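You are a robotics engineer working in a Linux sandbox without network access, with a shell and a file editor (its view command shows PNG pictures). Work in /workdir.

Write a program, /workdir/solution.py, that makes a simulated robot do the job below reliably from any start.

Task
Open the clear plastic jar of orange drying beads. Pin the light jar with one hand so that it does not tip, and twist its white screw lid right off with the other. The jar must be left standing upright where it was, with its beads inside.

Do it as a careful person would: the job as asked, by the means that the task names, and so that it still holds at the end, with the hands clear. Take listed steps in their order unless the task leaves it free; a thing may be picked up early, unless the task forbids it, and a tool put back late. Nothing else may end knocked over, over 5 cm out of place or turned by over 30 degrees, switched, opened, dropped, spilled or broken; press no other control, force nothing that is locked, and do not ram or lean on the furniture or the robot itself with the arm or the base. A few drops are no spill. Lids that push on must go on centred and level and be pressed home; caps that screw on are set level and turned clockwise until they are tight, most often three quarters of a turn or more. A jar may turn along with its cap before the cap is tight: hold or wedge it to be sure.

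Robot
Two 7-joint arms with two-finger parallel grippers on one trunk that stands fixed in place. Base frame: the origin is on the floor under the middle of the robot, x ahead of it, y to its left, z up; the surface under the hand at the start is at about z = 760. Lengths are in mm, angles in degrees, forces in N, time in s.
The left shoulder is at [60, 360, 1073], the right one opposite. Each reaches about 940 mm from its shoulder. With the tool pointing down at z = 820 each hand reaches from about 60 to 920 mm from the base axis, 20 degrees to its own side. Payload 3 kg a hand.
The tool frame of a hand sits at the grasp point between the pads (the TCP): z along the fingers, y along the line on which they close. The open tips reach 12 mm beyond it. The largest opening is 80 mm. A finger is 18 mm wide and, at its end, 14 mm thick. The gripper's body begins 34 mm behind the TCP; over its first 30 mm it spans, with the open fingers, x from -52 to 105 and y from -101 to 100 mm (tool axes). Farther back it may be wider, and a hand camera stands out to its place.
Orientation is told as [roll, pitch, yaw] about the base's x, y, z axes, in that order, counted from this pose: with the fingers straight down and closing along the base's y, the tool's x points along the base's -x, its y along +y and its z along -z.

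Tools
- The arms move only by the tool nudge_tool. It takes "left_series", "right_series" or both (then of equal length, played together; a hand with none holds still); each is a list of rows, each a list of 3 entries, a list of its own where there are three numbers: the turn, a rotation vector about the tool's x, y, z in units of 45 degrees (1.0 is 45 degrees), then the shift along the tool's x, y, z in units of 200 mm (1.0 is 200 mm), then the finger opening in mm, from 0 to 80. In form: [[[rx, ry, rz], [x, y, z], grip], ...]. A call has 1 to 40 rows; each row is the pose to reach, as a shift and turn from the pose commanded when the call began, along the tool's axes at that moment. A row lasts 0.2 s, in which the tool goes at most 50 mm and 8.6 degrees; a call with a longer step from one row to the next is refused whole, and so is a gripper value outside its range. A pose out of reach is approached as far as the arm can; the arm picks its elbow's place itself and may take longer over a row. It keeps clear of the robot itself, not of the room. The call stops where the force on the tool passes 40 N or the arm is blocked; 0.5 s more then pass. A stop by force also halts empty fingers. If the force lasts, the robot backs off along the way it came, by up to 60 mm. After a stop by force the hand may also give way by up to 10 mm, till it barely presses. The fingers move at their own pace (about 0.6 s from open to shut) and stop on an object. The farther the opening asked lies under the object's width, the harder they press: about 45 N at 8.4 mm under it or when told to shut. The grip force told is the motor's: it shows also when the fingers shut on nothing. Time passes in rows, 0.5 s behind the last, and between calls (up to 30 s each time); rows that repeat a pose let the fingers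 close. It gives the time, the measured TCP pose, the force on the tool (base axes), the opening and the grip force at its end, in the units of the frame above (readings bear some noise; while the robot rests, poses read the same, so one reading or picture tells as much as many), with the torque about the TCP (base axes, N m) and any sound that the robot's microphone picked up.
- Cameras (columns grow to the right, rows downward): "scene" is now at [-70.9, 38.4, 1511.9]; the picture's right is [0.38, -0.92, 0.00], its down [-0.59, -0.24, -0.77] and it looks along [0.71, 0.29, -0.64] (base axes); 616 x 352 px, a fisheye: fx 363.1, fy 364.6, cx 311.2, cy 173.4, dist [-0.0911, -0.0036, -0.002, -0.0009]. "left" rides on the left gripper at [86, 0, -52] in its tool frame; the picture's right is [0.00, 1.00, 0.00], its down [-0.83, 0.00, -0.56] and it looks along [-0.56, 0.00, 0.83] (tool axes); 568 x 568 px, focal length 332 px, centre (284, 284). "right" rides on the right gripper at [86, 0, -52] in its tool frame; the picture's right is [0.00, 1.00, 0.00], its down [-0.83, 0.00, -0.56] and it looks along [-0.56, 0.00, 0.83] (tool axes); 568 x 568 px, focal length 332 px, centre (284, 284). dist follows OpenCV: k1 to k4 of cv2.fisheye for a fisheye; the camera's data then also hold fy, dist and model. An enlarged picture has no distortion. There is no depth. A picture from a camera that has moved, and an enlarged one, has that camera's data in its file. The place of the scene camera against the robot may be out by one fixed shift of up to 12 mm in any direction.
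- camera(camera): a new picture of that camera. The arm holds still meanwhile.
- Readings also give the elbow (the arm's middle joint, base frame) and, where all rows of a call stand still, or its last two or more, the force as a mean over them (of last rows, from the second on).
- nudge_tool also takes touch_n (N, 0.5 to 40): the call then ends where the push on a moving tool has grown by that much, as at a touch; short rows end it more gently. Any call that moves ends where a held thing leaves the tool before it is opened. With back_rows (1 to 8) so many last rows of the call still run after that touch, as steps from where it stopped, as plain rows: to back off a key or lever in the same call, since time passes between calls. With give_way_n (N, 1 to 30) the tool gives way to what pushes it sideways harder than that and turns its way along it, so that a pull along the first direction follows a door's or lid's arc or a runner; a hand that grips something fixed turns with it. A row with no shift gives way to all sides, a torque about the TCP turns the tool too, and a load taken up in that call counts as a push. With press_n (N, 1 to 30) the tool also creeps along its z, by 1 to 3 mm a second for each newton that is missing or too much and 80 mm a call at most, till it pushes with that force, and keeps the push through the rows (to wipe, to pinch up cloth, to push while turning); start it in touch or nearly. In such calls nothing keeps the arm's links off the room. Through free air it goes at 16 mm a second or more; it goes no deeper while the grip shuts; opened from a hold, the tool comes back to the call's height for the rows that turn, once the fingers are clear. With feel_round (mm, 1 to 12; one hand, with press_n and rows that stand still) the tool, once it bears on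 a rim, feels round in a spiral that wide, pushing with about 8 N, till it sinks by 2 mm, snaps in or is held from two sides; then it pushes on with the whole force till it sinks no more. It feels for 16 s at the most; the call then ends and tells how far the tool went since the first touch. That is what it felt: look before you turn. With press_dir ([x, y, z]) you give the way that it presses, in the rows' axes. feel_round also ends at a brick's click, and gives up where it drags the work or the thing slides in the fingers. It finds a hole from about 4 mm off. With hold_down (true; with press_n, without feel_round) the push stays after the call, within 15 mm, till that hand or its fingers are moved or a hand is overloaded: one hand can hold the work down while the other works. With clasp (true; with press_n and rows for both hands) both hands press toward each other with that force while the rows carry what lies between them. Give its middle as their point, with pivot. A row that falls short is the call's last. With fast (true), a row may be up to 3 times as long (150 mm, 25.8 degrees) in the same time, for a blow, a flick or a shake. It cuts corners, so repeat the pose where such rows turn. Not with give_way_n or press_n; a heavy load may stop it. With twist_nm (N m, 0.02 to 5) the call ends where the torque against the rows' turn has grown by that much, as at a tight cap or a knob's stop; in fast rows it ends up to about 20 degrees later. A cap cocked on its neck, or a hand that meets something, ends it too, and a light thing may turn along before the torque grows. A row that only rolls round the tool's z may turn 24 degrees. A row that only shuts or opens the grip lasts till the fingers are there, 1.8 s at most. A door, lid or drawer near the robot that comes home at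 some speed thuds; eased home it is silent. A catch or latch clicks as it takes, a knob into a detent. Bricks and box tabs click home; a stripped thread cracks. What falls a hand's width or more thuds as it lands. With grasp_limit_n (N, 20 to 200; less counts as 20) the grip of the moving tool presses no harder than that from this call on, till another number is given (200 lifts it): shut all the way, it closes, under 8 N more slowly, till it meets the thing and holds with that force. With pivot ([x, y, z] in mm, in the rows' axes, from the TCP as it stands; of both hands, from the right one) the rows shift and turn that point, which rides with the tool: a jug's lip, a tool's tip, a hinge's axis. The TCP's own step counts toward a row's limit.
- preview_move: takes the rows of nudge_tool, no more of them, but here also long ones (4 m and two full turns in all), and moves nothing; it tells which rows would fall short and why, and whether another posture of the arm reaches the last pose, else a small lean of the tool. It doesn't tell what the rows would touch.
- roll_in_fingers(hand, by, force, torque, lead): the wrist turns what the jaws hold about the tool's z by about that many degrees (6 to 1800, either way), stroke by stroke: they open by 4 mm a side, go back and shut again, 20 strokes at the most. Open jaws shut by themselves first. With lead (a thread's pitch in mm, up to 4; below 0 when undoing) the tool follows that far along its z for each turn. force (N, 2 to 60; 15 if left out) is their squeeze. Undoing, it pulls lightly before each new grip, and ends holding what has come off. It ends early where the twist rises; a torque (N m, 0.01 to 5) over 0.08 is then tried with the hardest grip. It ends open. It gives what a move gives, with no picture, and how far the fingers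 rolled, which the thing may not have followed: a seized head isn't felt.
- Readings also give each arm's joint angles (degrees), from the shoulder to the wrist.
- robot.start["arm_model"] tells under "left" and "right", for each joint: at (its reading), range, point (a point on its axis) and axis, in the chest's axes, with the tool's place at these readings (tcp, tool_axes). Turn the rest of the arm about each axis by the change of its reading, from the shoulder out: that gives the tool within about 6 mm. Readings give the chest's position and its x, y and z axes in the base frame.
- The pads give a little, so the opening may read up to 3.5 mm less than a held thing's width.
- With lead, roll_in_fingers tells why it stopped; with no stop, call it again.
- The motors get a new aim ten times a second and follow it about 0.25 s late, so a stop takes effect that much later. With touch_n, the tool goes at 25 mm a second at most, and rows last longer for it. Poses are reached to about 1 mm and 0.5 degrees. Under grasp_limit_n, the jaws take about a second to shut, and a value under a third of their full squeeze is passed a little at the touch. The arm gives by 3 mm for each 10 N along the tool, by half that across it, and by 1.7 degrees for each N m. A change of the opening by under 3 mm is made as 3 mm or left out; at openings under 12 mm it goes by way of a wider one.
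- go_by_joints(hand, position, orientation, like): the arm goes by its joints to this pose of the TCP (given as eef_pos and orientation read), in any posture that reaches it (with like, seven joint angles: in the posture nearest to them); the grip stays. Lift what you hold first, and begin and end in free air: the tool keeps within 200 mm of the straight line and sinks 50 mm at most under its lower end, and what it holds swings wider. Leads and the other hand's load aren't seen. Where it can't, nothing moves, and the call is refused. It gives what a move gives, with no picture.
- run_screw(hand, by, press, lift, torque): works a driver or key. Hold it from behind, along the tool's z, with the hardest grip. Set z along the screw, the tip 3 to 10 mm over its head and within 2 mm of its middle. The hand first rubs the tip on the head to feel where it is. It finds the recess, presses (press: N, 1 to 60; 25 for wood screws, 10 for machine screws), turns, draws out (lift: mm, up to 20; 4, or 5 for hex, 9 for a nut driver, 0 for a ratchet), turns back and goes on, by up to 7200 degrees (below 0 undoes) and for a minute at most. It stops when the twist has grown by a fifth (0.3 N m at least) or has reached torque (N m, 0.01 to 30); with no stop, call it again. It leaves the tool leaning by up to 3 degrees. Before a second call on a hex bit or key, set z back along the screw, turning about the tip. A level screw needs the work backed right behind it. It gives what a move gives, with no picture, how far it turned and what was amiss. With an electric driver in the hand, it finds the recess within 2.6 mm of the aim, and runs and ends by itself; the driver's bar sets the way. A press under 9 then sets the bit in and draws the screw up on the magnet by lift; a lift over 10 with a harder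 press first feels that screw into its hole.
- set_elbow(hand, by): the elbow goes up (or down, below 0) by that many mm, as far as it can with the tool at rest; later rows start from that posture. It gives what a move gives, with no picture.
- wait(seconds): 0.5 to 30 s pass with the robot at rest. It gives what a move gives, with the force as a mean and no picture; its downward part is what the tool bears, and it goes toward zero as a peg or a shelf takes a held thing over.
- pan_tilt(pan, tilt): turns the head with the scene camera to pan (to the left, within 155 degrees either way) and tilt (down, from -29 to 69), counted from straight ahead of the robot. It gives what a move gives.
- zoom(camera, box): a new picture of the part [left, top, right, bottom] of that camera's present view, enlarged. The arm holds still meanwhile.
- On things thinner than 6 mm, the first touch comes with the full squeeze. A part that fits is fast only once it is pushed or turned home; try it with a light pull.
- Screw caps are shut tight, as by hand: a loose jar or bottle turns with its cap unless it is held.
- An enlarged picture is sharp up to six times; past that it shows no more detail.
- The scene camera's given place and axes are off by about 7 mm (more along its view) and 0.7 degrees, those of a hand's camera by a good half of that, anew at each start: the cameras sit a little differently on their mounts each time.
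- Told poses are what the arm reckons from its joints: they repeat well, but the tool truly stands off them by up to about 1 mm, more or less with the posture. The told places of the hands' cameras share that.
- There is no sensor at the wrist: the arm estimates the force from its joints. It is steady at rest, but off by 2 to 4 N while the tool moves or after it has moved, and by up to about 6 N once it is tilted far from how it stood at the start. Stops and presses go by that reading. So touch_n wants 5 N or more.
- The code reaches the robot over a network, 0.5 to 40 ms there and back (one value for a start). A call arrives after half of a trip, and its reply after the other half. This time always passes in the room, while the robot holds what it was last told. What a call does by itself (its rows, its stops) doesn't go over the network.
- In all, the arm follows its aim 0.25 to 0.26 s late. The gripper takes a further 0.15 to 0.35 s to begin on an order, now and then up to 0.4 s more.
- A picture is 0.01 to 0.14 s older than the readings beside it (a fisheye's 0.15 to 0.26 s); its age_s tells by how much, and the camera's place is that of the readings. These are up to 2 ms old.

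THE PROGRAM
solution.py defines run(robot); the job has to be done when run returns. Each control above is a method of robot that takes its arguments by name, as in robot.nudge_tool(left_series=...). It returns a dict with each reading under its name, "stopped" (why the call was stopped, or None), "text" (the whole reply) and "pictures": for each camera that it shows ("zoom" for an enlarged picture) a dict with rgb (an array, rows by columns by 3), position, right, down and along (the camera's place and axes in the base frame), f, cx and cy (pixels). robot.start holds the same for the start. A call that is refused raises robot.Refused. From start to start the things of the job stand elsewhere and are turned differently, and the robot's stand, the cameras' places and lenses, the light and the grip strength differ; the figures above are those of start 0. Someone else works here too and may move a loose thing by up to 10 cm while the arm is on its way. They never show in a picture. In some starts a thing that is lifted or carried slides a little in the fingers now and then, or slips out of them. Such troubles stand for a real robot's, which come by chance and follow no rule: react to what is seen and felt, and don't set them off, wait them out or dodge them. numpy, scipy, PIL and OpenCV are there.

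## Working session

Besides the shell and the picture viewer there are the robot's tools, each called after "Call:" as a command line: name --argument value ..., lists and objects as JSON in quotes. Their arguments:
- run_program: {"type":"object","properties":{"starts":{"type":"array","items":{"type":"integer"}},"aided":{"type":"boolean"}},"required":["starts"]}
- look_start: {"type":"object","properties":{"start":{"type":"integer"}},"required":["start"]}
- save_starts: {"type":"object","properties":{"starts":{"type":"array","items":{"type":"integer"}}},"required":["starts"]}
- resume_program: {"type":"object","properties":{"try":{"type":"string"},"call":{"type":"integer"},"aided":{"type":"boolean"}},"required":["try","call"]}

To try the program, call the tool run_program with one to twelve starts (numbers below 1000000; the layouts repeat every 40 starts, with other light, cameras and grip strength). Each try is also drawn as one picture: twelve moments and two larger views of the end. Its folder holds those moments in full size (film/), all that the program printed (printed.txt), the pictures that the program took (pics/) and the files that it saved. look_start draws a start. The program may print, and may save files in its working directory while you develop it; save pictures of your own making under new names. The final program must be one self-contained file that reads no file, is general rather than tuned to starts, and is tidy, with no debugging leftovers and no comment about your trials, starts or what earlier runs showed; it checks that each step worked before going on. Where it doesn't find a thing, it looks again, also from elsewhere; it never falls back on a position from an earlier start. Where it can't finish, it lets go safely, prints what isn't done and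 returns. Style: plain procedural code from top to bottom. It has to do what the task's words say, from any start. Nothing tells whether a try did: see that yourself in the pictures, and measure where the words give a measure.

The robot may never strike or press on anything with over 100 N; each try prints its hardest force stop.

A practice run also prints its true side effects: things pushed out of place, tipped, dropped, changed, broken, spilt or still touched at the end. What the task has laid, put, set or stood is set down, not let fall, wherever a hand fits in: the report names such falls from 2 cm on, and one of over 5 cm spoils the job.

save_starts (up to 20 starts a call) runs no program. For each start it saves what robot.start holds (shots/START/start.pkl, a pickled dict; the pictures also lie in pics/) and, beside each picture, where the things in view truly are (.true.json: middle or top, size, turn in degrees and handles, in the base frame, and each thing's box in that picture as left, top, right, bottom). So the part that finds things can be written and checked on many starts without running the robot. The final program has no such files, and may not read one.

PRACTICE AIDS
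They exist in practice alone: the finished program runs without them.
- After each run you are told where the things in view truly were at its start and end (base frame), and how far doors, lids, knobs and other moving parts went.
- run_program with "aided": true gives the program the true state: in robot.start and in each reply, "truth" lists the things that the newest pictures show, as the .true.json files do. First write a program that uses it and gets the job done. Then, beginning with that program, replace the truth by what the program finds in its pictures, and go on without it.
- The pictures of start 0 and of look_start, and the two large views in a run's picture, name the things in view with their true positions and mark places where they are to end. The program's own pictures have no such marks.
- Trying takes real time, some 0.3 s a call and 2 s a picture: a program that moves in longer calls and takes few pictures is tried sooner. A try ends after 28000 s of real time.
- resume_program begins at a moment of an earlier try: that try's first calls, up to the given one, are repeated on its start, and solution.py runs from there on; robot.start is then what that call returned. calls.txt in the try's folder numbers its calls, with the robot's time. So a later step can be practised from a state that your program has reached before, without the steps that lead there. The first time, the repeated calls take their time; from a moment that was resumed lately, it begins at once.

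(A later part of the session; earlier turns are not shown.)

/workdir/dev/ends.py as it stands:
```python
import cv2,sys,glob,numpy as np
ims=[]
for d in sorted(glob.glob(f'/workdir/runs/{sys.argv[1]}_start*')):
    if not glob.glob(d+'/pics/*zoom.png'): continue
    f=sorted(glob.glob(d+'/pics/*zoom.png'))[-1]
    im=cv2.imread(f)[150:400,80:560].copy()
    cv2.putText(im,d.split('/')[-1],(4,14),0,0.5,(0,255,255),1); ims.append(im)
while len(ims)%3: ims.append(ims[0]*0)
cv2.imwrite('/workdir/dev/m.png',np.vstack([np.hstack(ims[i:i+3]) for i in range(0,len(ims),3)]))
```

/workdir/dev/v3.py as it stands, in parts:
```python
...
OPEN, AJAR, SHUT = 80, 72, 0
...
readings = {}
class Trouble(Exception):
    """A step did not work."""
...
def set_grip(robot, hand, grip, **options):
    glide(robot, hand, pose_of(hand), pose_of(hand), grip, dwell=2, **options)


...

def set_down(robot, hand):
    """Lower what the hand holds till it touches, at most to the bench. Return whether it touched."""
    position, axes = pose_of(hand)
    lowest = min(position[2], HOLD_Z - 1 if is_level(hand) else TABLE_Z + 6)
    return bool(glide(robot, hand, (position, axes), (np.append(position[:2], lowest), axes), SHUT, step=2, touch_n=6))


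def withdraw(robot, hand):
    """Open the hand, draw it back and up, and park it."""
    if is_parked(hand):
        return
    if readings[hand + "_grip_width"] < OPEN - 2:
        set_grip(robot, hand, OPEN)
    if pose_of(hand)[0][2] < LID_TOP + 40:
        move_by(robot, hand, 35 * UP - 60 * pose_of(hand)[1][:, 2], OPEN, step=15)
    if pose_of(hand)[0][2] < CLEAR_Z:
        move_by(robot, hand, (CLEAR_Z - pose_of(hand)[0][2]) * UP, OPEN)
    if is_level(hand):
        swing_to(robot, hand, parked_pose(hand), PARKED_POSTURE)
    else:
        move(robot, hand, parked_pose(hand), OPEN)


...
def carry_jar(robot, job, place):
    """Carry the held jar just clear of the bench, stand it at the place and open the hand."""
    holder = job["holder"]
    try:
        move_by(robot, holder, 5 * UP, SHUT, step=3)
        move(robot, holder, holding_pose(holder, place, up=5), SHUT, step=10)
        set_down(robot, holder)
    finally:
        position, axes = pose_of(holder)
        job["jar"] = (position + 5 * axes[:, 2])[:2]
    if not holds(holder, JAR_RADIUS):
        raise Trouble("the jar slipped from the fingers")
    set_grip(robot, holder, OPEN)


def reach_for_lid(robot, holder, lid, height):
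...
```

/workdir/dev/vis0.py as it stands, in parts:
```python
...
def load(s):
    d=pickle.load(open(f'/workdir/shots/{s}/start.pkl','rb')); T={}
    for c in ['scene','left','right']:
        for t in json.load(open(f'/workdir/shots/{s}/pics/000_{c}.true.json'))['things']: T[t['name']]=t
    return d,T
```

View /workdir/dev/m.png

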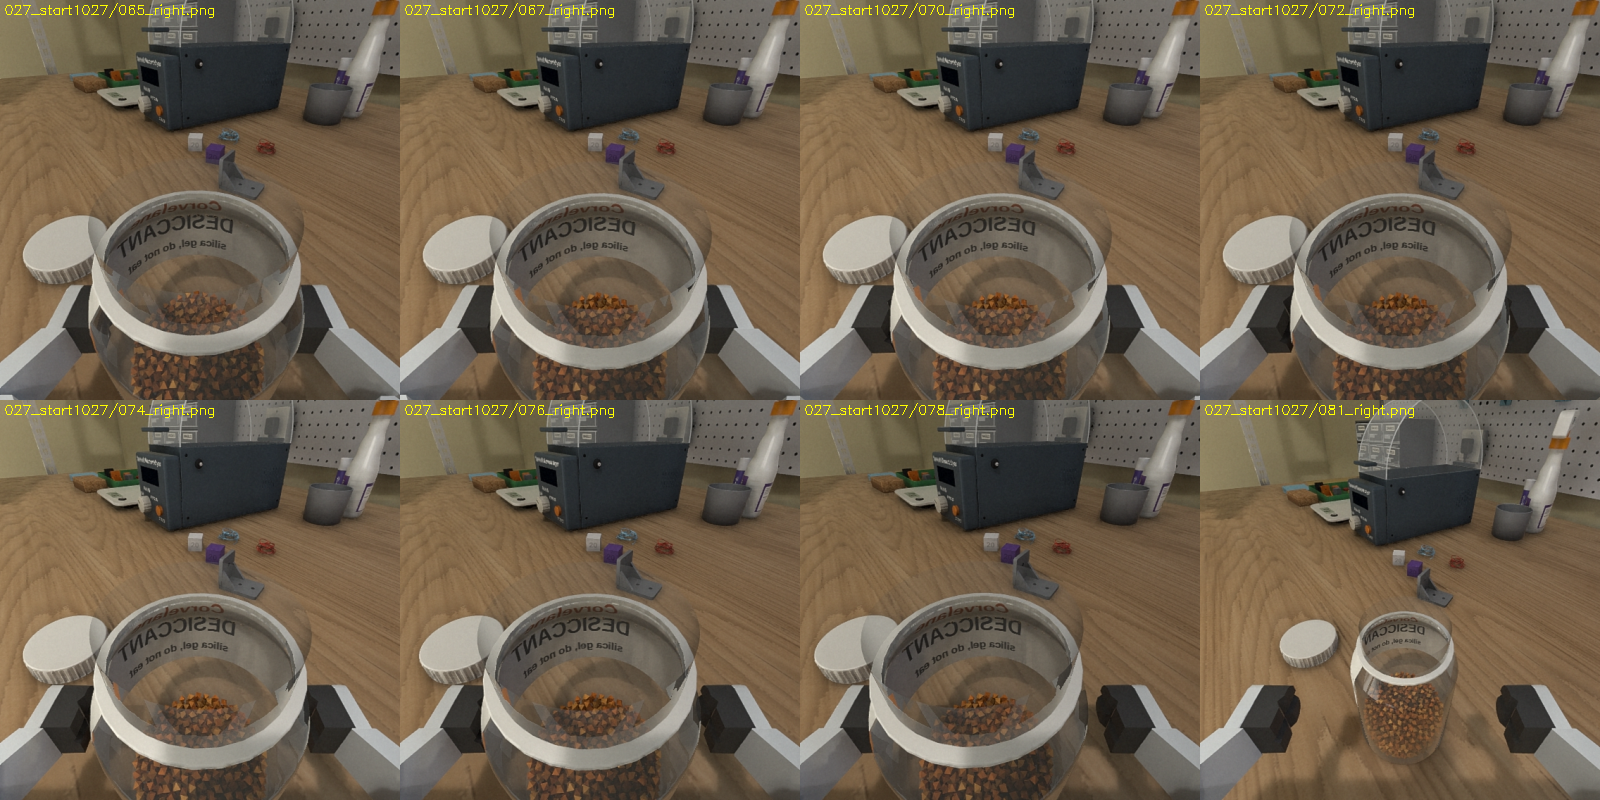

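```bash
cd /workdir; python3 - <<'EOF'
p='/workdir/dev/v3.py'
s=open(p).read()
def rep(a,b,n=1):
    global s
    assert s.count(a)==n,(a,s.count(a))
    s=s.replace(a,b)
rep('''def set_down(robot, hand):''','''def release(robot, hand):
    """Ease the grip before opening wide, so that a light thing stays where it stands."""
    if readings[hand + "_grip_width"] < AJAR:
        set_grip(robot, hand, readings[hand + "_grip_width"] + 3.5)
    if readings[hand + "_grip_width"] < OPEN - 2:
        set_grip(robot, hand, OPEN)


def set_down(robot, hand):''')
rep('''        return
    if readings[hand + "_grip_width"] < OPEN - 2:
        set_grip(robot, hand, OPEN)
''','''        return
    release(robot, hand)
''')
rep('''        raise Trouble("the jar slipped from the fingers")
    set_grip(robot, holder, OPEN)
''','''        raise Trouble("the jar slipped from the fingers")
    release(robot, holder)
''')
rep('''    else:
        set_grip(robot, holder, OPEN)
''','''    else:
        release(robot, holder)
''')
open(p,'w').write(s)
EOF
cp dev/v3.py solution.py; grep -n "OPEN)" solution.py
```

```text
150:        set_grip(robot, hand, OPEN)
168:        move_by(robot, hand, (CLEAR_Z - pose_of(hand)[0][2]) * UP, OPEN)
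172:        move(robot, hand, parked_pose(hand), OPEN)
414:            move_by(robot, holder, (FAR_VIEW[1] - NEAR_VIEW[1]) * UP, OPEN)
443:    move(robot, OTHER[holder], twisting_pose(lid, height, bearing, back=110), OPEN)
```

Call:
run_program --starts '[1027,2001,2002,2004,2007,2009,2010,2011,2012,2018,2035,2036]'

```text
start 1027: the program ran to its end; ended at 109 s after 58 calls; force stops 0; side effects: none; picture: runs/028_start1027/film.png
truly, at the start (base frame, mm): desiccant jar middle [659.0, -127.0, 814.0], turned 166.0 degrees; lid middle [659.0, -127.0, 864.0], turned 166.0 degrees
truly, at the end (base frame, mm): desiccant jar middle [658.0, -127.0, 814.0], turned 166.0 degrees; left hot end fan middle [876.0, -300.0, 970.0], turned to 0.0 degrees (shut 0.0, open 360.0); spool scale tare button middle [794.0, 380.0, 779.0], slid to -0.0 (shut 0.0, open 2.0); dryer dial middle [797.0, 259.0, 793.0], turned to 0.0 degrees (shut 0.0, open 120.0)
truly, parts that move: spool scale tare button slides from 0 (shut) to 2 (open) mm: -0 at the start, -0 to -0 on the way, -0 at the end; left hot end fan turns from 0 (shut) to 360 (open) degrees: 0 at the start, 0 to 0 on the way, 0 at the end; white feed tension screw turns from -1440 (shut) to 1080 (open) degrees: 0 at the start, 0 to 0 on the way, 0 at the end; left print head slides from 0 (shut) to 290 (open) mm: 0 at the start, 0 to 0 on the way, 0 at the end; white feed release lever turns from 0 (shut) to 18 (open) degrees: -0 at the start, -0 to -0 on the way, -0 at the end; printer start button slides from 0 (shut) to 2 (open) mm: -0 at the start, -0 to -0 on the way, -0 at the end; menu knob turns from 0 (shut) to 280 (open) degrees: 0 at the start, 0 to 0 on the way, 0 at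 the end; front left levelling wheel turns from -1080 (shut) to 1080 (open) degrees: 0 at the start, 0 to 0 on the way, 0 at the end
Done: the open jar stands where it was, and its lid lies on the bench.

start 2001: the program ran to its end; ended at 129 s after 72 calls; force stops 0; side effects: none; picture: runs/028_start2001/film.png
truly, at the start (base frame, mm): desiccant jar middle [810.0, -58.0, 814.0], turned -40.0 degrees; dryer start key middle [902.0, 307.0, 793.0], slid to -0.0 (shut 0.0, open 2.0); dryer dial middle [897.0, 359.0, 793.0], turned to 0.0 degrees (shut 0.0, open 120.0); test cube middle [910.0, 208.0, 770.0], turned -39.0 degrees; test cube middle [910.0, 160.0, 770.0], turned -56.0 degrees; lid middle [810.0, -58.0, 864.0], turned -40.0 degrees; printed bracket middle [895.0, 90.0, 778.0], turned -66.0 degrees; left hot end fan middle [977.0, -200.0, 970.0], turned to 0.0 degrees (shut 0.0, open 360.0); failed print middle [975.0, 210.0, 767.0], turned -90.0 degrees; spool scale tare button middle [894.0, 480.0, 779.0], slid to -0.0 (shut 0.0, open 2.0); dryer lid middle [1052.0, 340.0, 949.0], turned to -0.0 degrees (shut 0.0, open 128.0); filament dryer middle [1041.0, 340.0, 821.0], turned -90.0 degrees; white filament middle [1014.0, -283.0, 1228.0]; failed print middle [990.0, 145.0, 767.0], turned -90.0 degrees; printer start button middle [979.0, -250.0, 869.0], slid to -0.0 (shut 0.0, open 2.0); left print head middle [1021.0, -200.0, 980.0], slid to 0.0 (shut 0.0, open 290.0)
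truly, at the end (base frame, mm): desiccant jar middle [810.0, -59.0, 814.0], turned -40.0 degrees
truly, parts that move: dryer start key slides from 0 (shut) to 2 (open) mm: -0 at the start, -0 to -0 on the way, -0 at the end; dryer dial turns from 0 (shut) to 120 (open) degrees: 0 at the start, 0 to 0 on the way, 0 at the end; left hot end fan turns from 0 (shut) to 360 (open) degrees: 0 at the start, 0 to 0 on the way, 0 at the end; spool scale tare button slides from 0 (shut) to 2 (open) mm: -0 at the start, -0 to -0 on the way, -0 at the end; dryer lid turns from 0 (shut) to 128 (open) degrees: -0 at the start, -0 to -0 on the way, -0 at the end; printer start button slides from 0 (shut) to 2 (open) mm: -0 at the start, -0 to -0 on the way, -0 at the end; left print head slides from 0 (shut) to 290 (open) mm: 0 at the start, 0 to 0 on the way, 0 at the end; white feed release lever turns from 0 (shut) to 18 (open) degrees: -0 at the start, -0 to -0 on the way, -0 at the end
Done: the open jar stands where it was, and its lid lies on the bench.

start 2002: the program ran to its end; ended at 105 s after 58 calls; force stops 0; side effects: none; picture: runs/028_start2002/film.png
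truly, at the start (base frame, mm): desiccant jar middle [680.0, 49.0, 814.0], turned -54.0 degrees; lid middle [680.0, 49.0, 864.0], turned -54.0 degrees; left hot end fan middle [876.0, -200.0, 970.0], turned to 0.0 degrees (shut 0.0, open 360.0); dryer start key middle [802.0, 307.0, 793.0], slid to -0.0 (shut 0.0, open 2.0); dryer dial middle [797.0, 359.0, 793.0], turned to 0.0 degrees (shut 0.0, open 120.0); test cube middle [810.0, 208.0, 770.0], turned -39.0 degrees; test cube middle [810.0, 160.0, 770.0], turned -56.0 degrees; printer start button middle [879.0, -250.0, 869.0], slid to -0.0 (shut 0.0, open 2.0); menu knob middle [879.0, -250.0, 865.0], turned to 0.0 degrees (shut 0.0, open 280.0); left print head middle [920.0, -200.0, 980.0], slid to 0.0 (shut 0.0, open 290.0); printed bracket middle [795.0, 90.0, 778.0], turned -66.0 degrees; front left levelling wheel middle [890.0, -313.0, 875.0], turned to 0.0 degrees (shut -1080.0, open 1080.0); spool scale tare button middle [794.0, 480.0, 779.0], slid to -0.0 (shut 0.0, open 2.0); white filament middle [913.0, -283.0, 1228.0]; failed print middle [875.0, 210.0, 767.0], turned -90.0 degrees; light bar switch middle [892.0, -232.0, 803.0], turned to 13.0 degrees (shut -13.0, open 13.0)
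truly, at the end (base frame, mm): desiccant jar middle [679.0, 49.0, 814.0], turned -53.0 degrees; dryer dial middle [797.0, 359.0, 793.0], turned to 0.0 degrees (shut 0.0, open 120.0); dryer start key middle [802.0, 307.0, 793.0], slid to -0.0 (shut 0.0, open 2.0); spool scale tare button middle [794.0, 480.0, 779.0], slid to -0.0 (shut 0.0, open 2.0)
truly, parts that move: left hot end fan turns from 0 (shut) to 360 (open) degrees: 0 at the start, 0 to 0 on the way, 0 at the end; dryer start key slides from 0 (shut) to 2 (open) mm: -0 at the start, -0 to -0 on the way, -0 at the end; dryer dial turns from 0 (shut) to 120 (open) degrees: 0 at the start, 0 to 0 on the way, 0 at the end; printer start button slides from 0 (shut) to 2 (open) mm: -0 at the start, -0 to -0 on the way, -0 at the end; menu knob turns from 0 (shut) to 280 (open) degrees: 0 at the start, 0 to 0 on the way, 0 at the end; left print head slides from 0 (shut) to 290 (open) mm: 0 at the start, 0 to 0 on the way, 0 at the end; front left levelling wheel turns from -1080 (shut) to 1080 (open) degrees: 0 at the start, 0 to 0 on the way, 0 at the end; spool scale tare button slides from 0 (shut) to 2 (open) mm: -0 at the start, -0 to -0 on the way, -0 at the end
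Done: the open jar stands where it was, and its lid lies on the bench.

start 2004: the program ran to its end; ended at 104 s after 58 calls; force stops 0; side effects: none; picture: runs/028_start2004/film.png
truly, at the start (base frame, mm): desiccant jar middle [651.0, 38.0, 814.0], turned 156.0 degrees; lid middle [651.0, 38.0, 864.0], turned 156.0 degrees; left hot end fan middle [926.0, -250.0, 970.0], turned to 0.0 degrees (shut 0.0, open 360.0); left print head middle [970.0, -250.0, 980.0], slid to 0.0 (shut 0.0, open 290.0); dryer dial middle [847.0, 309.0, 793.0], turned to 0.0 degrees (shut 0.0, open 120.0); dryer start key middle [852.0, 257.0, 793.0], slid to -0.0 (shut 0.0, open 2.0); printer start button middle [929.0, -300.0, 869.0], slid to -0.0 (shut 0.0, open 2.0); menu knob middle [929.0, -300.0, 865.0], turned to 0.0 degrees (shut 0.0, open 280.0)
truly, at the end (base frame, mm): desiccant jar middle [652.0, 36.0, 814.0], turned 161.0 degrees
truly, parts that move: left hot end fan turns from 0 (shut) to 360 (open) degrees: 0 at the start, 0 to 0 on the way, 0 at the end; left print head slides from 0 (shut) to 290 (open) mm: 0 at the start, 0 to 0 on the way, 0 at the end; dryer dial turns from 0 (shut) to 120 (open) degrees: 0 at the start, 0 to 0 on the way, 0 at the end; dryer start key slides from 0 (shut) to 2 (open) mm: -0 at the start, -0 to -0 on the way, -0 at the end; printer start button slides from 0 (shut) to 2 (open) mm: -0 at the start, -0 to -0 on the way, -0 at the end; menu knob turns from 0 (shut) to 280 (open) degrees: 0 at the start, 0 to 0 on the way, 0 at the end; dryer lid turns from 0 (shut) to 128 (open) degrees: -0 at the start, -0 to -0 on the way, -0 at the end; spool scale tare button slides from 0 (shut)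 to 2 (open) mm: -0 at the start, -0 to -0 on the way, -0 at the end
Done: the open jar stands where it was, and its lid lies on the bench.

start 2007: the program ran to its end; ended at 110 s after 59 calls; force stops 0; side effects: none; picture: runs/028_start2007/film.png
truly, at the start (base frame, mm): desiccant jar middle [603.0, -49.0, 814.0], turned 70.0 degrees; lid middle [603.0, -49.0, 864.0], turned 70.0 degrees; left hot end fan middle [926.0, -250.0, 970.0], turned to 0.0 degrees (shut 0.0, open 360.0); printer start button middle [929.0, -300.0, 869.0], slid to -0.0 (shut 0.0, open 2.0); menu knob middle [929.0, -300.0, 865.0], turned to 0.0 degrees (shut 0.0, open 280.0); left print head middle [970.0, -250.0, 980.0], slid to 0.0 (shut 0.0, open 290.0); front left levelling wheel middle [940.0, -363.0, 875.0], turned to 0.0 degrees (shut -1080.0, open 1080.0); light bar switch middle [942.0, -282.0, 803.0], turned to 13.0 degrees (shut -13.0, open 13.0); printed bracket middle [845.0, 40.0, 778.0], turned -66.0 degrees; left head cable middle [1021.0, -299.0, 1041.0]; dryer start key middle [852.0, 257.0, 793.0], slid to -0.0 (shut 0.0, open 2.0); printer power switch middle [982.0, -282.0, 803.0], turned to 13.0 degrees (shut -13.0, open 13.0); test cube middle [860.0, 110.0, 770.0], turned -56.0 degrees; test cube middle [860.0, 158.0, 770.0], turned -39.0 degrees; white filament middle [963.0, -333.0, 1228.0]; dryer dial middle [847.0, 309.0, 793.0], turned to 0.0 degrees (shut 0.0, open 120.0)
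truly, at the end (base frame, mm): desiccant jar middle [602.0, -49.0, 814.0], turned 70.0 degrees
truly, parts that move: left hot end fan turns from 0 (shut) to 360 (open) degrees: 0 at the start, 0 to 0 on the way, 0 at the end; printer start button slides from 0 (shut) to 2 (open) mm: -0 at the start, -0 to -0 on the way, -0 at the end; menu knob turns from 0 (shut) to 280 (open) degrees: 0 at the start, 0 to 0 on the way, 0 at the end; left print head slides from 0 (shut) to 290 (open) mm: 0 at the start, 0 to 0 on the way, 0 at the end; front left levelling wheel turns from -1080 (shut) to 1080 (open) degrees: 0 at the start, 0 to 0 on the way, 0 at the end; light bar switch turns from -13 (shut) to 13 (open) degrees: 13 at the start, 13 to 13 on the way, 13 at the end; dryer start key slides from 0 (shut) to 2 (open) mm: -0 at the start, -0 to -0 on the way, -0 at the end; printer power switch turns from -13 (shut) to 13 (open) degrees: 13 at the start, 13 to 13 on the way, 13 at the end
Done: the open jar stands where it was, and its lid lies on the bench.

start 2009: the program ran to its end; ended at 129 s after 72 calls; force stops 0; side effects: none; picture: runs/028_start2009/film.png
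truly, at the start (base frame, mm): desiccant jar middle [801.0, -71.0, 814.0], turned 85.0 degrees; lid middle [801.0, -71.0, 864.0], turned 85.0 degrees; dryer start key middle [902.0, 257.0, 793.0], slid to -0.0 (shut 0.0, open 2.0); printed bracket middle [895.0, 40.0, 778.0], turned -66.0 degrees; test cube middle [910.0, 158.0, 770.0], turned -39.0 degrees; test cube middle [910.0, 110.0, 770.0], turned -56.0 degrees; printer start button middle [979.0, -300.0, 869.0], slid to -0.0 (shut 0.0, open 2.0); menu knob middle [979.0, -300.0, 865.0], turned to 0.0 degrees (shut 0.0, open 280.0); dryer dial middle [897.0, 309.0, 793.0], turned to 0.0 degrees (shut 0.0, open 120.0); left print head middle [1020.0, -250.0, 980.0], slid to 0.0 (shut 0.0, open 290.0); front left levelling wheel middle [990.0, -363.0, 875.0], turned to 0.0 degrees (shut -1080.0, open 1080.0)
truly, at the end (base frame, mm): desiccant jar middle [801.0, -72.0, 814.0], turned 85.0 degrees
truly, parts that move: dryer start key slides from 0 (shut) to 2 (open) mm: -0 at the start, -0 to -0 on the way, -0 at the end; printer start button slides from 0 (shut) to 2 (open) mm: -0 at the start, -0 to -0 on the way, -0 at the end; menu knob turns from 0 (shut) to 280 (open) degrees: 0 at the start, 0 to 0 on the way, 0 at the end; dryer dial turns from 0 (shut) to 120 (open) degrees: 0 at the start, 0 to 0 on the way, 0 at the end; left print head slides from 0 (shut) to 290 (open) mm: 0 at the start, 0 to 0 on the way, 0 at the end; front left levelling wheel turns from -1080 (shut) to 1080 (open) degrees: 0 at the start, 0 to 0 on the way, 0 at the end; left hot end fan turns from 0 (shut) to 360 (open) degrees: 0 at the start, 0 to 0 on the way, 0 at the end; white feed tension screw turns from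 -1440 (shut) to 1080 (open) degrees: 0 at the start, 0 to 0 on the way, 0 at the end
Done: the open jar stands where it was, and its lid lies on the bench.

start 2010: the program ran to its end; ended at 130 s after 72 calls; force stops 0; side effects: none; picture: runs/028_start2010/film.png
truly, at the start (base frame, mm): desiccant jar middle [787.0, 188.0, 814.0], turned -114.0 degrees; left hot end fan middle [977.0, -200.0, 970.0], turned to 0.0 degrees (shut 0.0, open 360.0); left print head middle [1021.0, -200.0, 980.0], slid to 0.0 (shut 0.0, open 290.0); printer start button middle [979.0, -250.0, 869.0], slid to -0.0 (shut 0.0, open 2.0); menu knob middle [979.0, -250.0, 865.0], turned to 0.0 degrees (shut 0.0, open 280.0); lid middle [787.0, 188.0, 864.0], turned -114.0 degrees; front left levelling wheel middle [990.0, -313.0, 875.0], turned to 0.0 degrees (shut -1080.0, open 1080.0); light bar switch middle [992.0, -232.0, 803.0], turned to 13.0 degrees (shut -13.0, open 13.0); printed bracket middle [895.0, 90.0, 778.0], turned -66.0 degrees
truly, at the end (base frame, mm): desiccant jar middle [786.0, 187.0, 814.0], turned -114.0 degrees
truly, parts that move: left hot end fan turns from 0 (shut) to 360 (open) degrees: 0 at the start, 0 to 0 on the way, 0 at the end; left print head slides from 0 (shut) to 290 (open) mm: 0 at the start, 0 to 0 on the way, 0 at the end; printer start button slides from 0 (shut) to 2 (open) mm: -0 at the start, -0 to -0 on the way, -0 at the end; menu knob turns from 0 (shut) to 280 (open) degrees: 0 at the start, 0 to 0 on the way, 0 at the end; front left levelling wheel turns from -1080 (shut) to 1080 (open) degrees: 0 at the start, 0 to 0 on the way, 0 at the end; light bar switch turns from -13 (shut)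 to 13 (open) degrees: 13 at the start, 13 to 13 on the way, 13 at the end; dryer start key slides from 0 (shut) to 2 (open) mm: -0 at the start, -0 to -0 on the way, -0 at the end; dryer dial turns from 0 (shut) to 120 (open) degrees: 0 at the start, 0 to 0 on the way, 0 at the end
Done: the open jar stands where it was, and its lid lies on the bench.

start 2011: the program ran to its end; ended at 134 s after 73 calls; force stops 0; side effects: none; picture: runs/028_start2011/film.png
truly, at the start (base frame, mm): desiccant jar middle [749.0, 252.0, 814.0], turned 166.0 degrees; lid middle [749.0, 252.0, 864.0], turned 166.0 degrees; printed bracket middle [845.0, 90.0, 778.0], turned -66.0 degrees; left hot end fan middle [926.0, -200.0, 970.0], turned to 0.0 degrees (shut 0.0, open 360.0); test cube middle [860.0, 160.0, 770.0], turned -56.0 degrees
truly, at the end (base frame, mm): desiccant jar middle [748.0, 251.0, 814.0], turned 166.0 degrees
truly, parts that move: left hot end fan turns from 0 (shut) to 360 (open) degrees: 0 at the start, 0 to 0 on the way, 0 at the end; dryer dial turns from 0 (shut) to 120 (open) degrees: 0 at the start, 0 to 0 on the way, 0 at the end; dryer start key slides from 0 (shut) to 2 (open) mm: -0 at the start, -0 to -0 on the way, -0 at the end; spool scale tare button slides from 0 (shut) to 2 (open) mm: -0 at the start, -0 to -0 on the way, -0 at the end; dryer lid turns from 0 (shut) to 128 (open) degrees: -0 at the start, -0 to -0 on the way, -0 at the end; printer start button slides from 0 (shut) to 2 (open) mm: -0 at the start, -0 to -0 on the way, -0 at the end; menu knob turns from 0 (shut) to 280 (open) degrees: 0 at the start, 0 to 0 on the way, 0 at the end; left print head slides from 0 (shut) to 290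 (open) mm: 0 at the start, 0 to 0 on the way, 0 at the end
Done: the open jar stands where it was, and its lid lies on the bench.

start 2012: the program ran to its end; ended at 125 s after 72 calls; force stops 0; side effects: none; picture: runs/028_start2012/film.png
truly, at the start (base frame, mm): desiccant jar middle [780.0, -52.0, 814.0], turned -117.0 degrees; lid middle [780.0, -52.0, 864.0], turned -117.0 degrees; left hot end fan middle [926.0, -200.0, 970.0], turned to 0.0 degrees (shut 0.0, open 360.0); printer start button middle [929.0, -250.0, 869.0], slid to -0.0 (shut 0.0, open 2.0); left print head middle [970.0, -200.0, 980.0], slid to 0.0 (shut 0.0, open 290.0); menu knob middle [929.0, -250.0, 865.0], turned to 0.0 degrees (shut 0.0, open 280.0); white filament middle [963.0, -283.0, 1228.0]; front left levelling wheel middle [940.0, -313.0, 875.0], turned to 0.0 degrees (shut -1080.0, open 1080.0); printed bracket middle [845.0, 90.0, 778.0], turned -66.0 degrees; test cube middle [860.0, 160.0, 770.0], turned -56.0 degrees; left head cable middle [1021.0, -249.0, 1041.0]
truly, at the end (base frame, mm): desiccant jar middle [781.0, -52.0, 814.0], turned -117.0 degrees
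truly, parts that move: left hot end fan turns from 0 (shut) to 360 (open) degrees: 0 at the start, 0 to 0 on the way, 0 at the end; printer start button slides from 0 (shut) to 2 (open) mm: -0 at the start, -0 to -0 on the way, -0 at the end; left print head slides from 0 (shut) to 290 (open) mm: 0 at the start, 0 to 0 on the way, 0 at the end; menu knob turns from 0 (shut) to 280 (open) degrees: 0 at the start, 0 to 0 on the way, 0 at the end; front left levelling wheel turns from -1080 (shut) to 1080 (open) degrees: 0 at the start, 0 to 0 on the way, 0 at the end; white feed release lever turns from 0 (shut) to 18 (open) degrees: -0 at the start, -0 to -0 on the way, -0 at the end; white feed tension screw turns from -1440 (shut) to 1080 (open) degrees: 0 at the start, 0 to 0 on the way, 0 at the end; light bar switch turns from -13 (shut) to 13 (open) degrees: 13 at the start, 13 to 13 on the way, 13 at the end
Done: the open jar stands where it was, and its lid lies on the bench.

start 2018: the program ran to its end; ended at 108 s after 58 calls; force stops 0; side effects: none; picture: runs/028_start2018/film.png
truly, at the start (base frame, mm): desiccant jar middle [629.0, -18.0, 814.0], turned 19.0 degrees; lid middle [629.0, -18.0, 864.0], turned 19.0 degrees; left hot end fan middle [976.0, -250.0, 970.0], turned to 0.0 degrees (shut 0.0, open 360.0); dryer dial middle [897.0, 309.0, 793.0], turned to 0.0 degrees (shut 0.0, open 120.0); dryer start key middle [902.0, 257.0, 793.0], slid to -0.0 (shut 0.0, open 2.0); left print head middle [1020.0, -250.0, 980.0], slid to 0.0 (shut 0.0, open 290.0); printer start button middle [979.0, -300.0, 869.0], slid to -0.0 (shut 0.0, open 2.0); menu knob middle [979.0, -300.0, 865.0], turned to 0.0 degrees (shut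 0.0, open 280.0); white filament middle [1013.0, -333.0, 1228.0]; front left levelling wheel middle [990.0, -363.0, 875.0], turned to 0.0 degrees (shut -1080.0, open 1080.0); test cube middle [910.0, 158.0, 770.0], turned -39.0 degrees; spool scale tare button middle [894.0, 430.0, 779.0], slid to -0.0 (shut 0.0, open 2.0); test cube middle [910.0, 110.0, 770.0], turned -56.0 degrees; light bar switch middle [992.0, -282.0, 803.0], turned to 13.0 degrees (shut -13.0, open 13.0); dryer lid middle [1052.0, 290.0, 949.0], turned to -0.0 degrees (shut 0.0, open 128.0)
truly, at the end (base frame, mm): desiccant jar middle [628.0, -18.0, 814.0], turned 19.0 degrees
truly, parts that move: left hot end fan turns from 0 (shut) to 360 (open) degrees: 0 at the start, 0 to 0 on the way, 0 at the end; dryer dial turns from 0 (shut) to 120 (open) degrees: 0 at the start, 0 to 0 on the way, 0 at the end; dryer start key slides from 0 (shut) to 2 (open) mm: -0 at the start, -0 to -0 on the way, -0 at the end; left print head slides from 0 (shut) to 290 (open) mm: 0 at the start, 0 to 0 on the way, 0 at the end; printer start button slides from 0 (shut) to 2 (open) mm: -0 at the start, -0 to -0 on the way, -0 at the end; menu knob turns from 0 (shut) to 280 (open) degrees: 0 at the start, 0 to 0 on the way, 0 at the end; front left levelling wheel turns from -1080 (shut) to 1080 (open) degrees: 0 at the start, 0 to 0 on the way, 0 at the end; spool scale tare button slides from 0 (shut) to 2 (open) mm: -0 at the start, -0 to -0 on the way, -0 at the end
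Done: the open jar stands where it was, and its lid lies on the bench.

start 2035: the program ran to its end; ended at 106 s after 58 calls; force stops 0; side effects: none; picture: runs/028_start2035/film.png
truly, at the start (base frame, mm): desiccant jar middle [661.0, 117.0, 814.0], turned -69.0 degrees; lid middle [661.0, 117.0, 864.0], turned -69.0 degrees; dryer dial middle [847.0, 309.0, 793.0], turned to 0.0 degrees (shut 0.0, open 120.0); spool scale tare button middle [844.0, 430.0, 779.0], slid to -0.0 (shut 0.0, open 2.0); dryer start key middle [852.0, 257.0, 793.0], slid to -0.0 (shut 0.0, open 2.0); left hot end fan middle [926.0, -250.0, 970.0], turned to 0.0 degrees (shut 0.0, open 360.0)
truly, at the end (base frame, mm): desiccant jar middle [661.0, 117.0, 814.0], turned -70.0 degrees
truly, parts that move: dryer dial turns from 0 (shut) to 120 (open) degrees: 0 at the start, 0 to 0 on the way, 0 at the end; spool scale tare button slides from 0 (shut) to 2 (open) mm: -0 at the start, -0 to -0 on the way, -0 at the end; dryer start key slides from 0 (shut) to 2 (open) mm: -0 at the start, -0 to -0 on the way, -0 at the end; left hot end fan turns from 0 (shut) to 360 (open) degrees: 0 at the start, 0 to 0 on the way, 0 at the end; dryer lid turns from 0 (shut) to 128 (open) degrees: -0 at the start, -0 to -0 on the way, -0 at the end; white feed tension screw turns from -1440 (shut) to 1080 (open) degrees: 0 at the start, 0 to 0 on the way, 0 at the end; white feed release lever turns from 0 (shut) to 18 (open) degrees: -0 at the start, -0 to -0 on the way, -0 at the end; left print head slides from 0 (shut) to 290 (open) mm: 0 at the start, 0 to 0 on the way, 0 at the end
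Done: the open jar stands where it was, and its lid lies on the bench.

start 2036: the program ran to its end; ended at 125 s after 72 calls; force stops 0; side effects: none; picture: runs/028_start2036/film.png
truly, at the start (base frame, mm): desiccant jar middle [768.0, -182.0, 814.0], turned -166.0 degrees; lid middle [768.0, -182.0, 864.0], turned -166.0 degrees
truly, at the end (base frame, mm): desiccant jar middle [768.0, -181.0, 814.0], turned -166.0 degrees; lid middle [738.0, -303.0, 767.0], turned 118.0 degrees
truly, parts that move: left hot end fan turns from 0 (shut) to 360 (open) degrees: 0 at the start, 0 to 0 on the way, 0 at the end; white feed tension screw turns from -1440 (shut) to 1080 (open) degrees: 0 at the start, 0 to 0 on the way, 0 at the end; white feed release lever turns from 0 (shut) to 18 (open) degrees: -0 at the start, -0 to -0 on the way, -0 at the end; left print head slides from 0 (shut) to 290 (open) mm: 0 at the start, 0 to 0 on the way, 0 at the end; printer start button slides from 0 (shut) to 2 (open) mm: -0 at the start, -0 to -0 on the way, -0 at the end; menu knob turns from 0 (shut) to 280 (open) degrees: 0 at the start, 0 to 0 on the way, 0 at the end; light bar switch turns from -13 (shut) to 13 (open) degrees: 13 at the start, 13 to 13 on the way, 13 at the end; dryer start key slides from 0 (shut) to 2 (open) mm: -0 at the start, -0 to -0 on the way, -0 at the end
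Done: the open jar stands where it was, and its lid lies on the bench.
```

```bash
cd /workdir; python3 dev/ends.py 028; paste <(cut -c1-28 runs/028_start2007/calls.txt) <(cut -c1-28 runs/028_start2018/calls.txt) | sed -n '1,16p;36,60p' | column -t
```

```text
bash: column: command not found
```

View /workdir/dev/m.png

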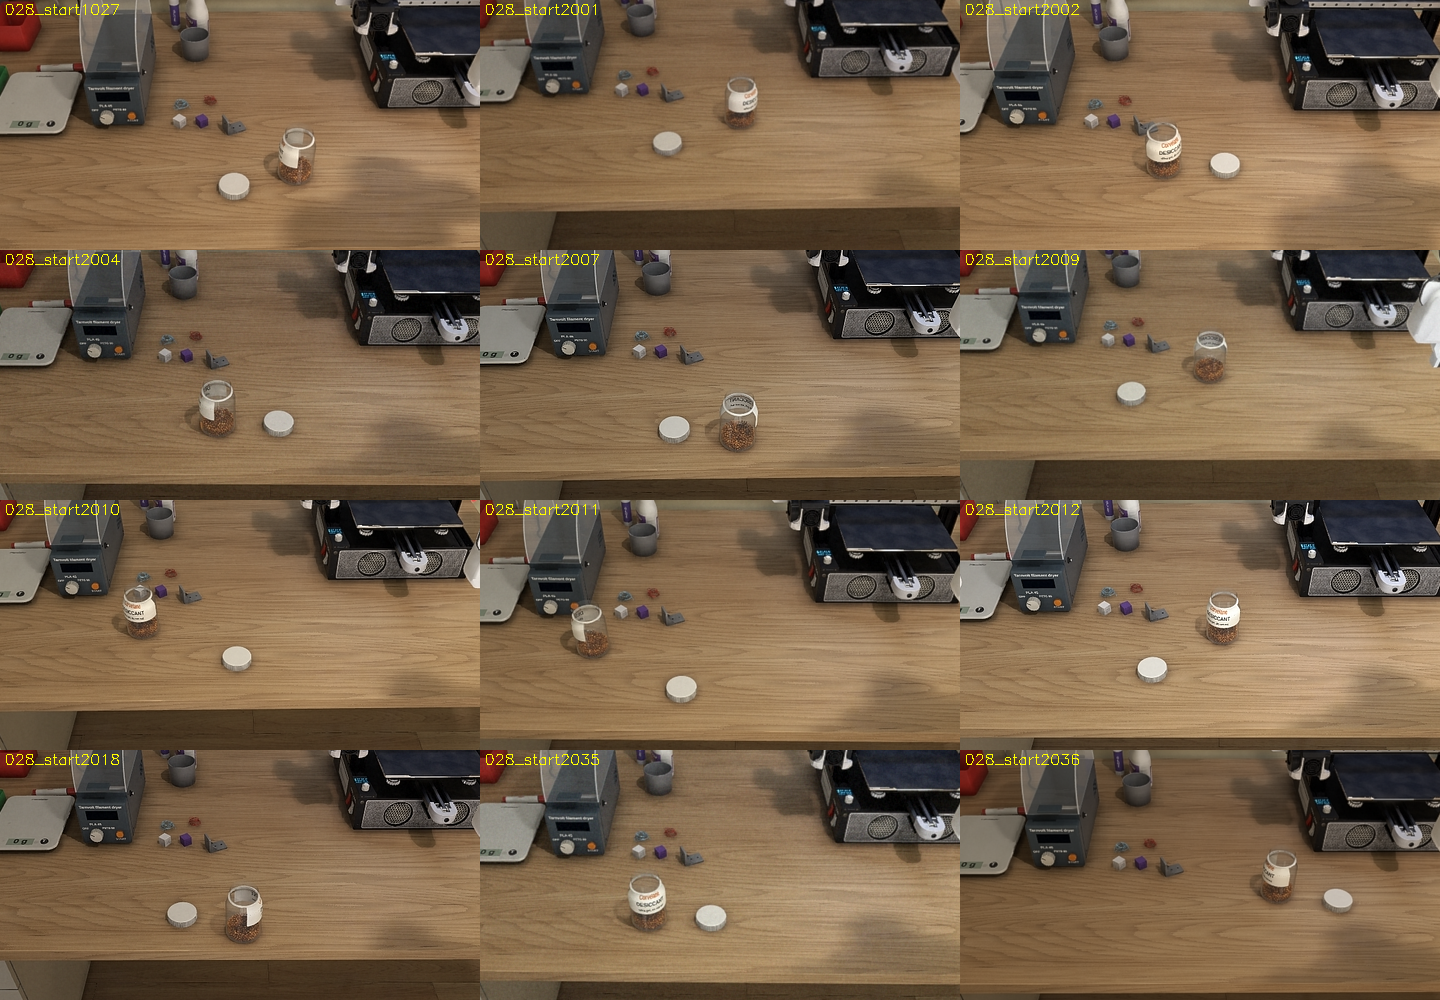

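```bash
cd /workdir; head -5 runs/028_start2007/calls.txt runs/028_start2011/calls.txt runs/028_start2018/calls.txt | tr '\n' ';'; echo; for s in 2007 2011 2018; do python3 -c "
import json
print($s,[json.load(open('runs/028_start$s/pics/000_%s.json'%h))['position'] for h in ('left','right')])"; done; sed -n '/^# -* steps/,$p' solution.py
```

```text
==> runs/028_start2007/calls.txt <==;1 2.9 s nudge_tool;2 3.6 s nudge_tool;3 5.3 s nudge_tool;4 6.6 s pan_tilt;5 6.6 s zoom;;==> runs/028_start2011/calls.txt <==;1 1.2 s nudge_tool;2 2.4 s nudge_tool;3 5.3 s nudge_tool;4 6.6 s pan_tilt;5 6.6 s zoom;;==> runs/028_start2018/calls.txt <==;1 2.5 s nudge_tool;2 5.2 s nudge_tool;3 6.4 s pan_tilt;4 6.4 s zoom;5 7.5 s pan_tilt;
2007 [[419.8, 132.6, 1073.2], [509.1, -275.0, 1053.2]]
2011 [[355.6, 355.8, 1062.5], [475.6, -19.3, 1098.8]]
2018 [[538.8, 263.4, 1114.0], [557.0, -233.5, 1119.8]]
# ---------------------------------------------------------------- steps

def take_hold(robot, holder, jar, unscrewed):
    """Close in on the jar, looking again on the way in case it has moved, and grip it. Return its place."""
    if is_parked(holder):
        swing_to(robot, holder, holding_pose(holder, jar, back=130, up=190), HOLDING_POSTURE)
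    view = FAR_VIEW
    for _ in range(8):
        move(robot, holder, holding_pose(holder, jar, *view), OPEN, step=25)
        picture = hand_picture(robot, holder)
        seen = None if unscrewed else locate_by_lid(picture)
        if seen is None:
            seen = locate_by_beads(picture, jar)
        if seen is None:
            raise Trouble("the jar is not where it was seen")
        jar, miss = seen, np.linalg.norm(seen - jar)
        if view == NEAR_VIEW and miss < 10:
            break
        if view == NEAR_VIEW:
            move_by(robot, holder, (FAR_VIEW[1] - NEAR_VIEW[1]) * UP, OPEN)
        view = NEAR_VIEW if view == FAR_VIEW and miss < 40 else FAR_VIEW
    else:
        raise Trouble("the jar does not stay in one place")
    move(robot, holder, holding_pose(holder, jar), OPEN, step=10, touch_n=10)
    set_grip(robot, holder, SHUT, grasp_limit_n=50)
    if not holds(holder, JAR_RADIUS):
        raise Trouble("the jar is not between the fingers")
    position, axes = pose_of(holder)
    return jar + axes[:2, 1] * ((position[:2] - jar) @ axes[:2, 1])


def carry_jar(robot, job, place):
    """Carry the held jar just clear of the bench, stand it at the place and open the hand."""
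    holder = job["holder"]
    try:
        move_by(robot, holder, 5 * UP, SHUT, step=3)
        move(robot, holder, holding_pose(holder, place, up=5), SHUT, step=10)
        set_down(robot, holder)
    finally:
        position, axes = pose_of(holder)
        job["jar"] = (position + 5 * axes[:, 2])[:2]
    if not holds(holder, JAR_RADIUS):
        raise Trouble("the jar slipped from the fingers")
    release(robot, holder)


def reach_for_lid(robot, holder, lid, height):
    bearing = stroke_ends(holder, lid).mean()
    move(robot, OTHER[holder], twisting_pose(lid, height, bearing, back=110), OPEN)
    move(robot, OTHER[holder], twisting_pose(lid, height, bearing), OPEN, step=10, touch_n=12)


def grip_lid(robot, holder, force):
    set_grip(robot, OTHER[holder], SHUT, grasp_limit_n=force)
    if not (holds(OTHER[holder], LID_RADIUS) and holds(holder, JAR_RADIUS)):
        raise Trouble("the hands do not have both the lid and the jar")


def lid_follows(robot, holder, start, unloaded):
    """Whether the gripped lid follows a short lift without pulling on the jar. If not, it is lowered again."""
    twister, lifted = OTHER[holder], (start[0] + 7 * UP, start[1])
    if glide(robot, twister, start, lifted, SHUT, step=2.5, dwell=3):
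        raise Trouble(f"the lift was stopped ({readings['stopped']})")
    if lifted[0][2] - pose_of(twister)[0][2] < 1.5 and (force_on(holder) - unloaded)[2] < 4:
        return True
    glide(robot, twister, lifted, start, SHUT, step=2.5)
    return False


def twist_loose(robot, job):
    """Turn the lid stroke by stroke till it is free of its thread. The hand ends holding it."""
    holder, twister = job["holder"], OTHER[job["holder"]]
    first, last = stroke_ends(holder, job["jar"])
    lid, height = job["jar"], TWIST_Z
    reach_for_lid(robot, holder, lid, height)
    for turned in np.arange(STROKE, 4 * THREAD_TURN, STROKE):
        move(robot, twister, twisting_pose(lid, height, first), AJAR, dwell=3)
        start, unloaded = pose_of(twister), force_on(holder)
        grip_lid(robot, holder, 35 if turned < 1.5 * THREAD_TURN else 50)
        height = TWIST_Z + THREAD_RISE * min(1, turned / THREAD_TURN)
        end = twisting_pose(lid, height, last)
        if glide(robot, twister, start, end, SHUT, dwell=2):
            raise Trouble(f"the twist was stopped ({readings['stopped']})")
        side_load = (force_on(holder) - unloaded)[:2]
        if turned > THREAD_TURN:
            job["unscrewed"] = True
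            if lid_follows(robot, holder, end, unloaded):
                return
            job["unscrewed"] = False
        set_grip(robot, twister, AJAR)
        lid = lid - 0.15 * side_load  # a stroke that is off the jar's axis pushes the holder aside
    raise Trouble("the lid does not come loose")


def pick_off(robot, job):
    """Take a lid that has fallen back onto the neck, where it rides higher than a shut one."""
    holder = job["holder"]
    reach_for_lid(robot, holder, job["jar"], TWIST_Z + 10)
    start, unloaded = pose_of(OTHER[holder]), force_on(holder)
    grip_lid(robot, holder, 35)
    if not lid_follows(robot, holder, start, unloaded):
        job["unscrewed"] = False
        raise Trouble("the lid still holds on the neck")


def lay_lid_down(robot, twister, places):
    """Lift the loose lid off the neck, carry it aside and lower it onto the bench."""
    bearing = 90 * SIDE[twister]
    move_by(robot, twister, 14 * UP, SHUT, step=4, touch_n=10)
    carrying_z = pose_of(twister)[0][2]
    while len(places):
        place = places[0]
        move(robot, twister, twisting_pose(place, carrying_z, bearing), SHUT, step=20)
        move(robot, twister, twisting_pose(place, TABLE_Z + 40, bearing), SHUT, step=20)
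        touched = set_down(robot, twister)
        if not holds(twister, LID_RADIUS):
            raise Trouble("the lid slipped from the fingers")
        if touched and pose_of(twister)[0][2] < TABLE_Z + 27:
            return
        move(robot, twister, twisting_pose(place, carrying_z, bearing), SHUT, step=20)
        places = places[np.linalg.norm(places - place, axis=1) > 60]
    raise Trouble("the lid did not meet the bare bench")


def open_jar(robot, job):
    """Pin the jar, twist its lid off and lay the lid aside. The holder keeps its grip."""
    jar = search(robot, find_shut_jar)
    if jar is None and job["unscrewed"]:
        return
    if jar is None:
        raise Trouble("the jar is not to be seen")
    edge, room = map_bench(head_picture(robot), jar)
    if not job["brought_nearer"]:
        job["holder"] = choose_holder(jar, room)
    holder, twister = job["holder"], OTHER[job["holder"]]
    job["jar"] = take_hold(robot, holder, jar, job["unscrewed"])
    if not job["brought_nearer"]:
        job["home"] = job["jar"]
    if not both_reach(holder, job["jar"]):
        job["brought_nearer"] = True
        carry_jar(robot, job, work_place(holder, job["jar"], edge, room))
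        job["jar"] = take_hold(robot, holder, job["jar"], job["unscrewed"])
    places = lid_places(twister, job["jar"], job["home"], edge, room)
    if job["unscrewed"]:
        pick_off(robot, job)
    else:
        twist_loose(robot, job)
    lay_lid_down(robot, twister, places)
    withdraw(robot, twister)


def leave_jar(robot, job):
    """Leave the jar where it stood, and see that it is upright there with its beads."""
    holder, home = job["holder"], job["home"]
    if np.linalg.norm(job["jar"] - home) > 5:
        if not holds(holder, JAR_RADIUS):
            take_hold(robot, holder, job["jar"], job["unscrewed"])
        carry_jar(robot, job, home)
    elif is_parked(holder):
        swing_to(robot, holder, holding_pose(holder, home, back=130, up=190), HOLDING_POSTURE)
    else:
        release(robot, holder)
    move(robot, holder, holding_pose(holder, home, *FAR_VIEW), OPEN, step=15)
    seen = locate_by_beads(hand_picture(robot, holder), home)
    if seen is None:
        raise Trouble("the jar is not to be seen upright at its place")
    if np.linalg.norm(seen - home) > 18:
        job["jar"] = seen
        raise Trouble("the jar stands off its place")
    withdraw(robot, holder)


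def check_lid(robot, job):
    if find_shut_jar(head_picture(robot)) is not None:
        raise Trouble("the lid is still on the jar")
    if search(robot, find_loose_lid) is None:
        raise Trouble("the lid is not to be seen on the bench")


def attempt(robot, step, job, tries):
    """Do a step; after any trouble let go of everything and begin it again. Return whether it worked."""
    for _ in range(tries):
        try:
            step(robot, job)
            return True
        except (Trouble, robot.Refused) as trouble:
            print(f"Letting go: {trouble}.")
            let_go(robot)
    return False


def run(robot):
    readings.update(robot.start)
    job = {"holder": None, "home": None, "jar": None, "brought_nearer": False, "unscrewed": False}
    let_go(robot)

    opened = attempt(robot, open_jar, job, tries=5)
    at_home = job["home"] is None or attempt(robot, leave_jar, job, tries=4)
    lid_aside = opened and attempt(robot, check_lid, job, tries=1)

    if not opened:
        print("Not done: the lid is not off the jar.")
    elif not lid_aside:
        print("Not done: the lid does not lie on the bench.")
    if not at_home:
        print("Not done: the jar does not stand upright where it was.")
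    if lid_aside and at_home:
        print("Done: the open jar stands where it was, and its lid lies on the bench.")
```

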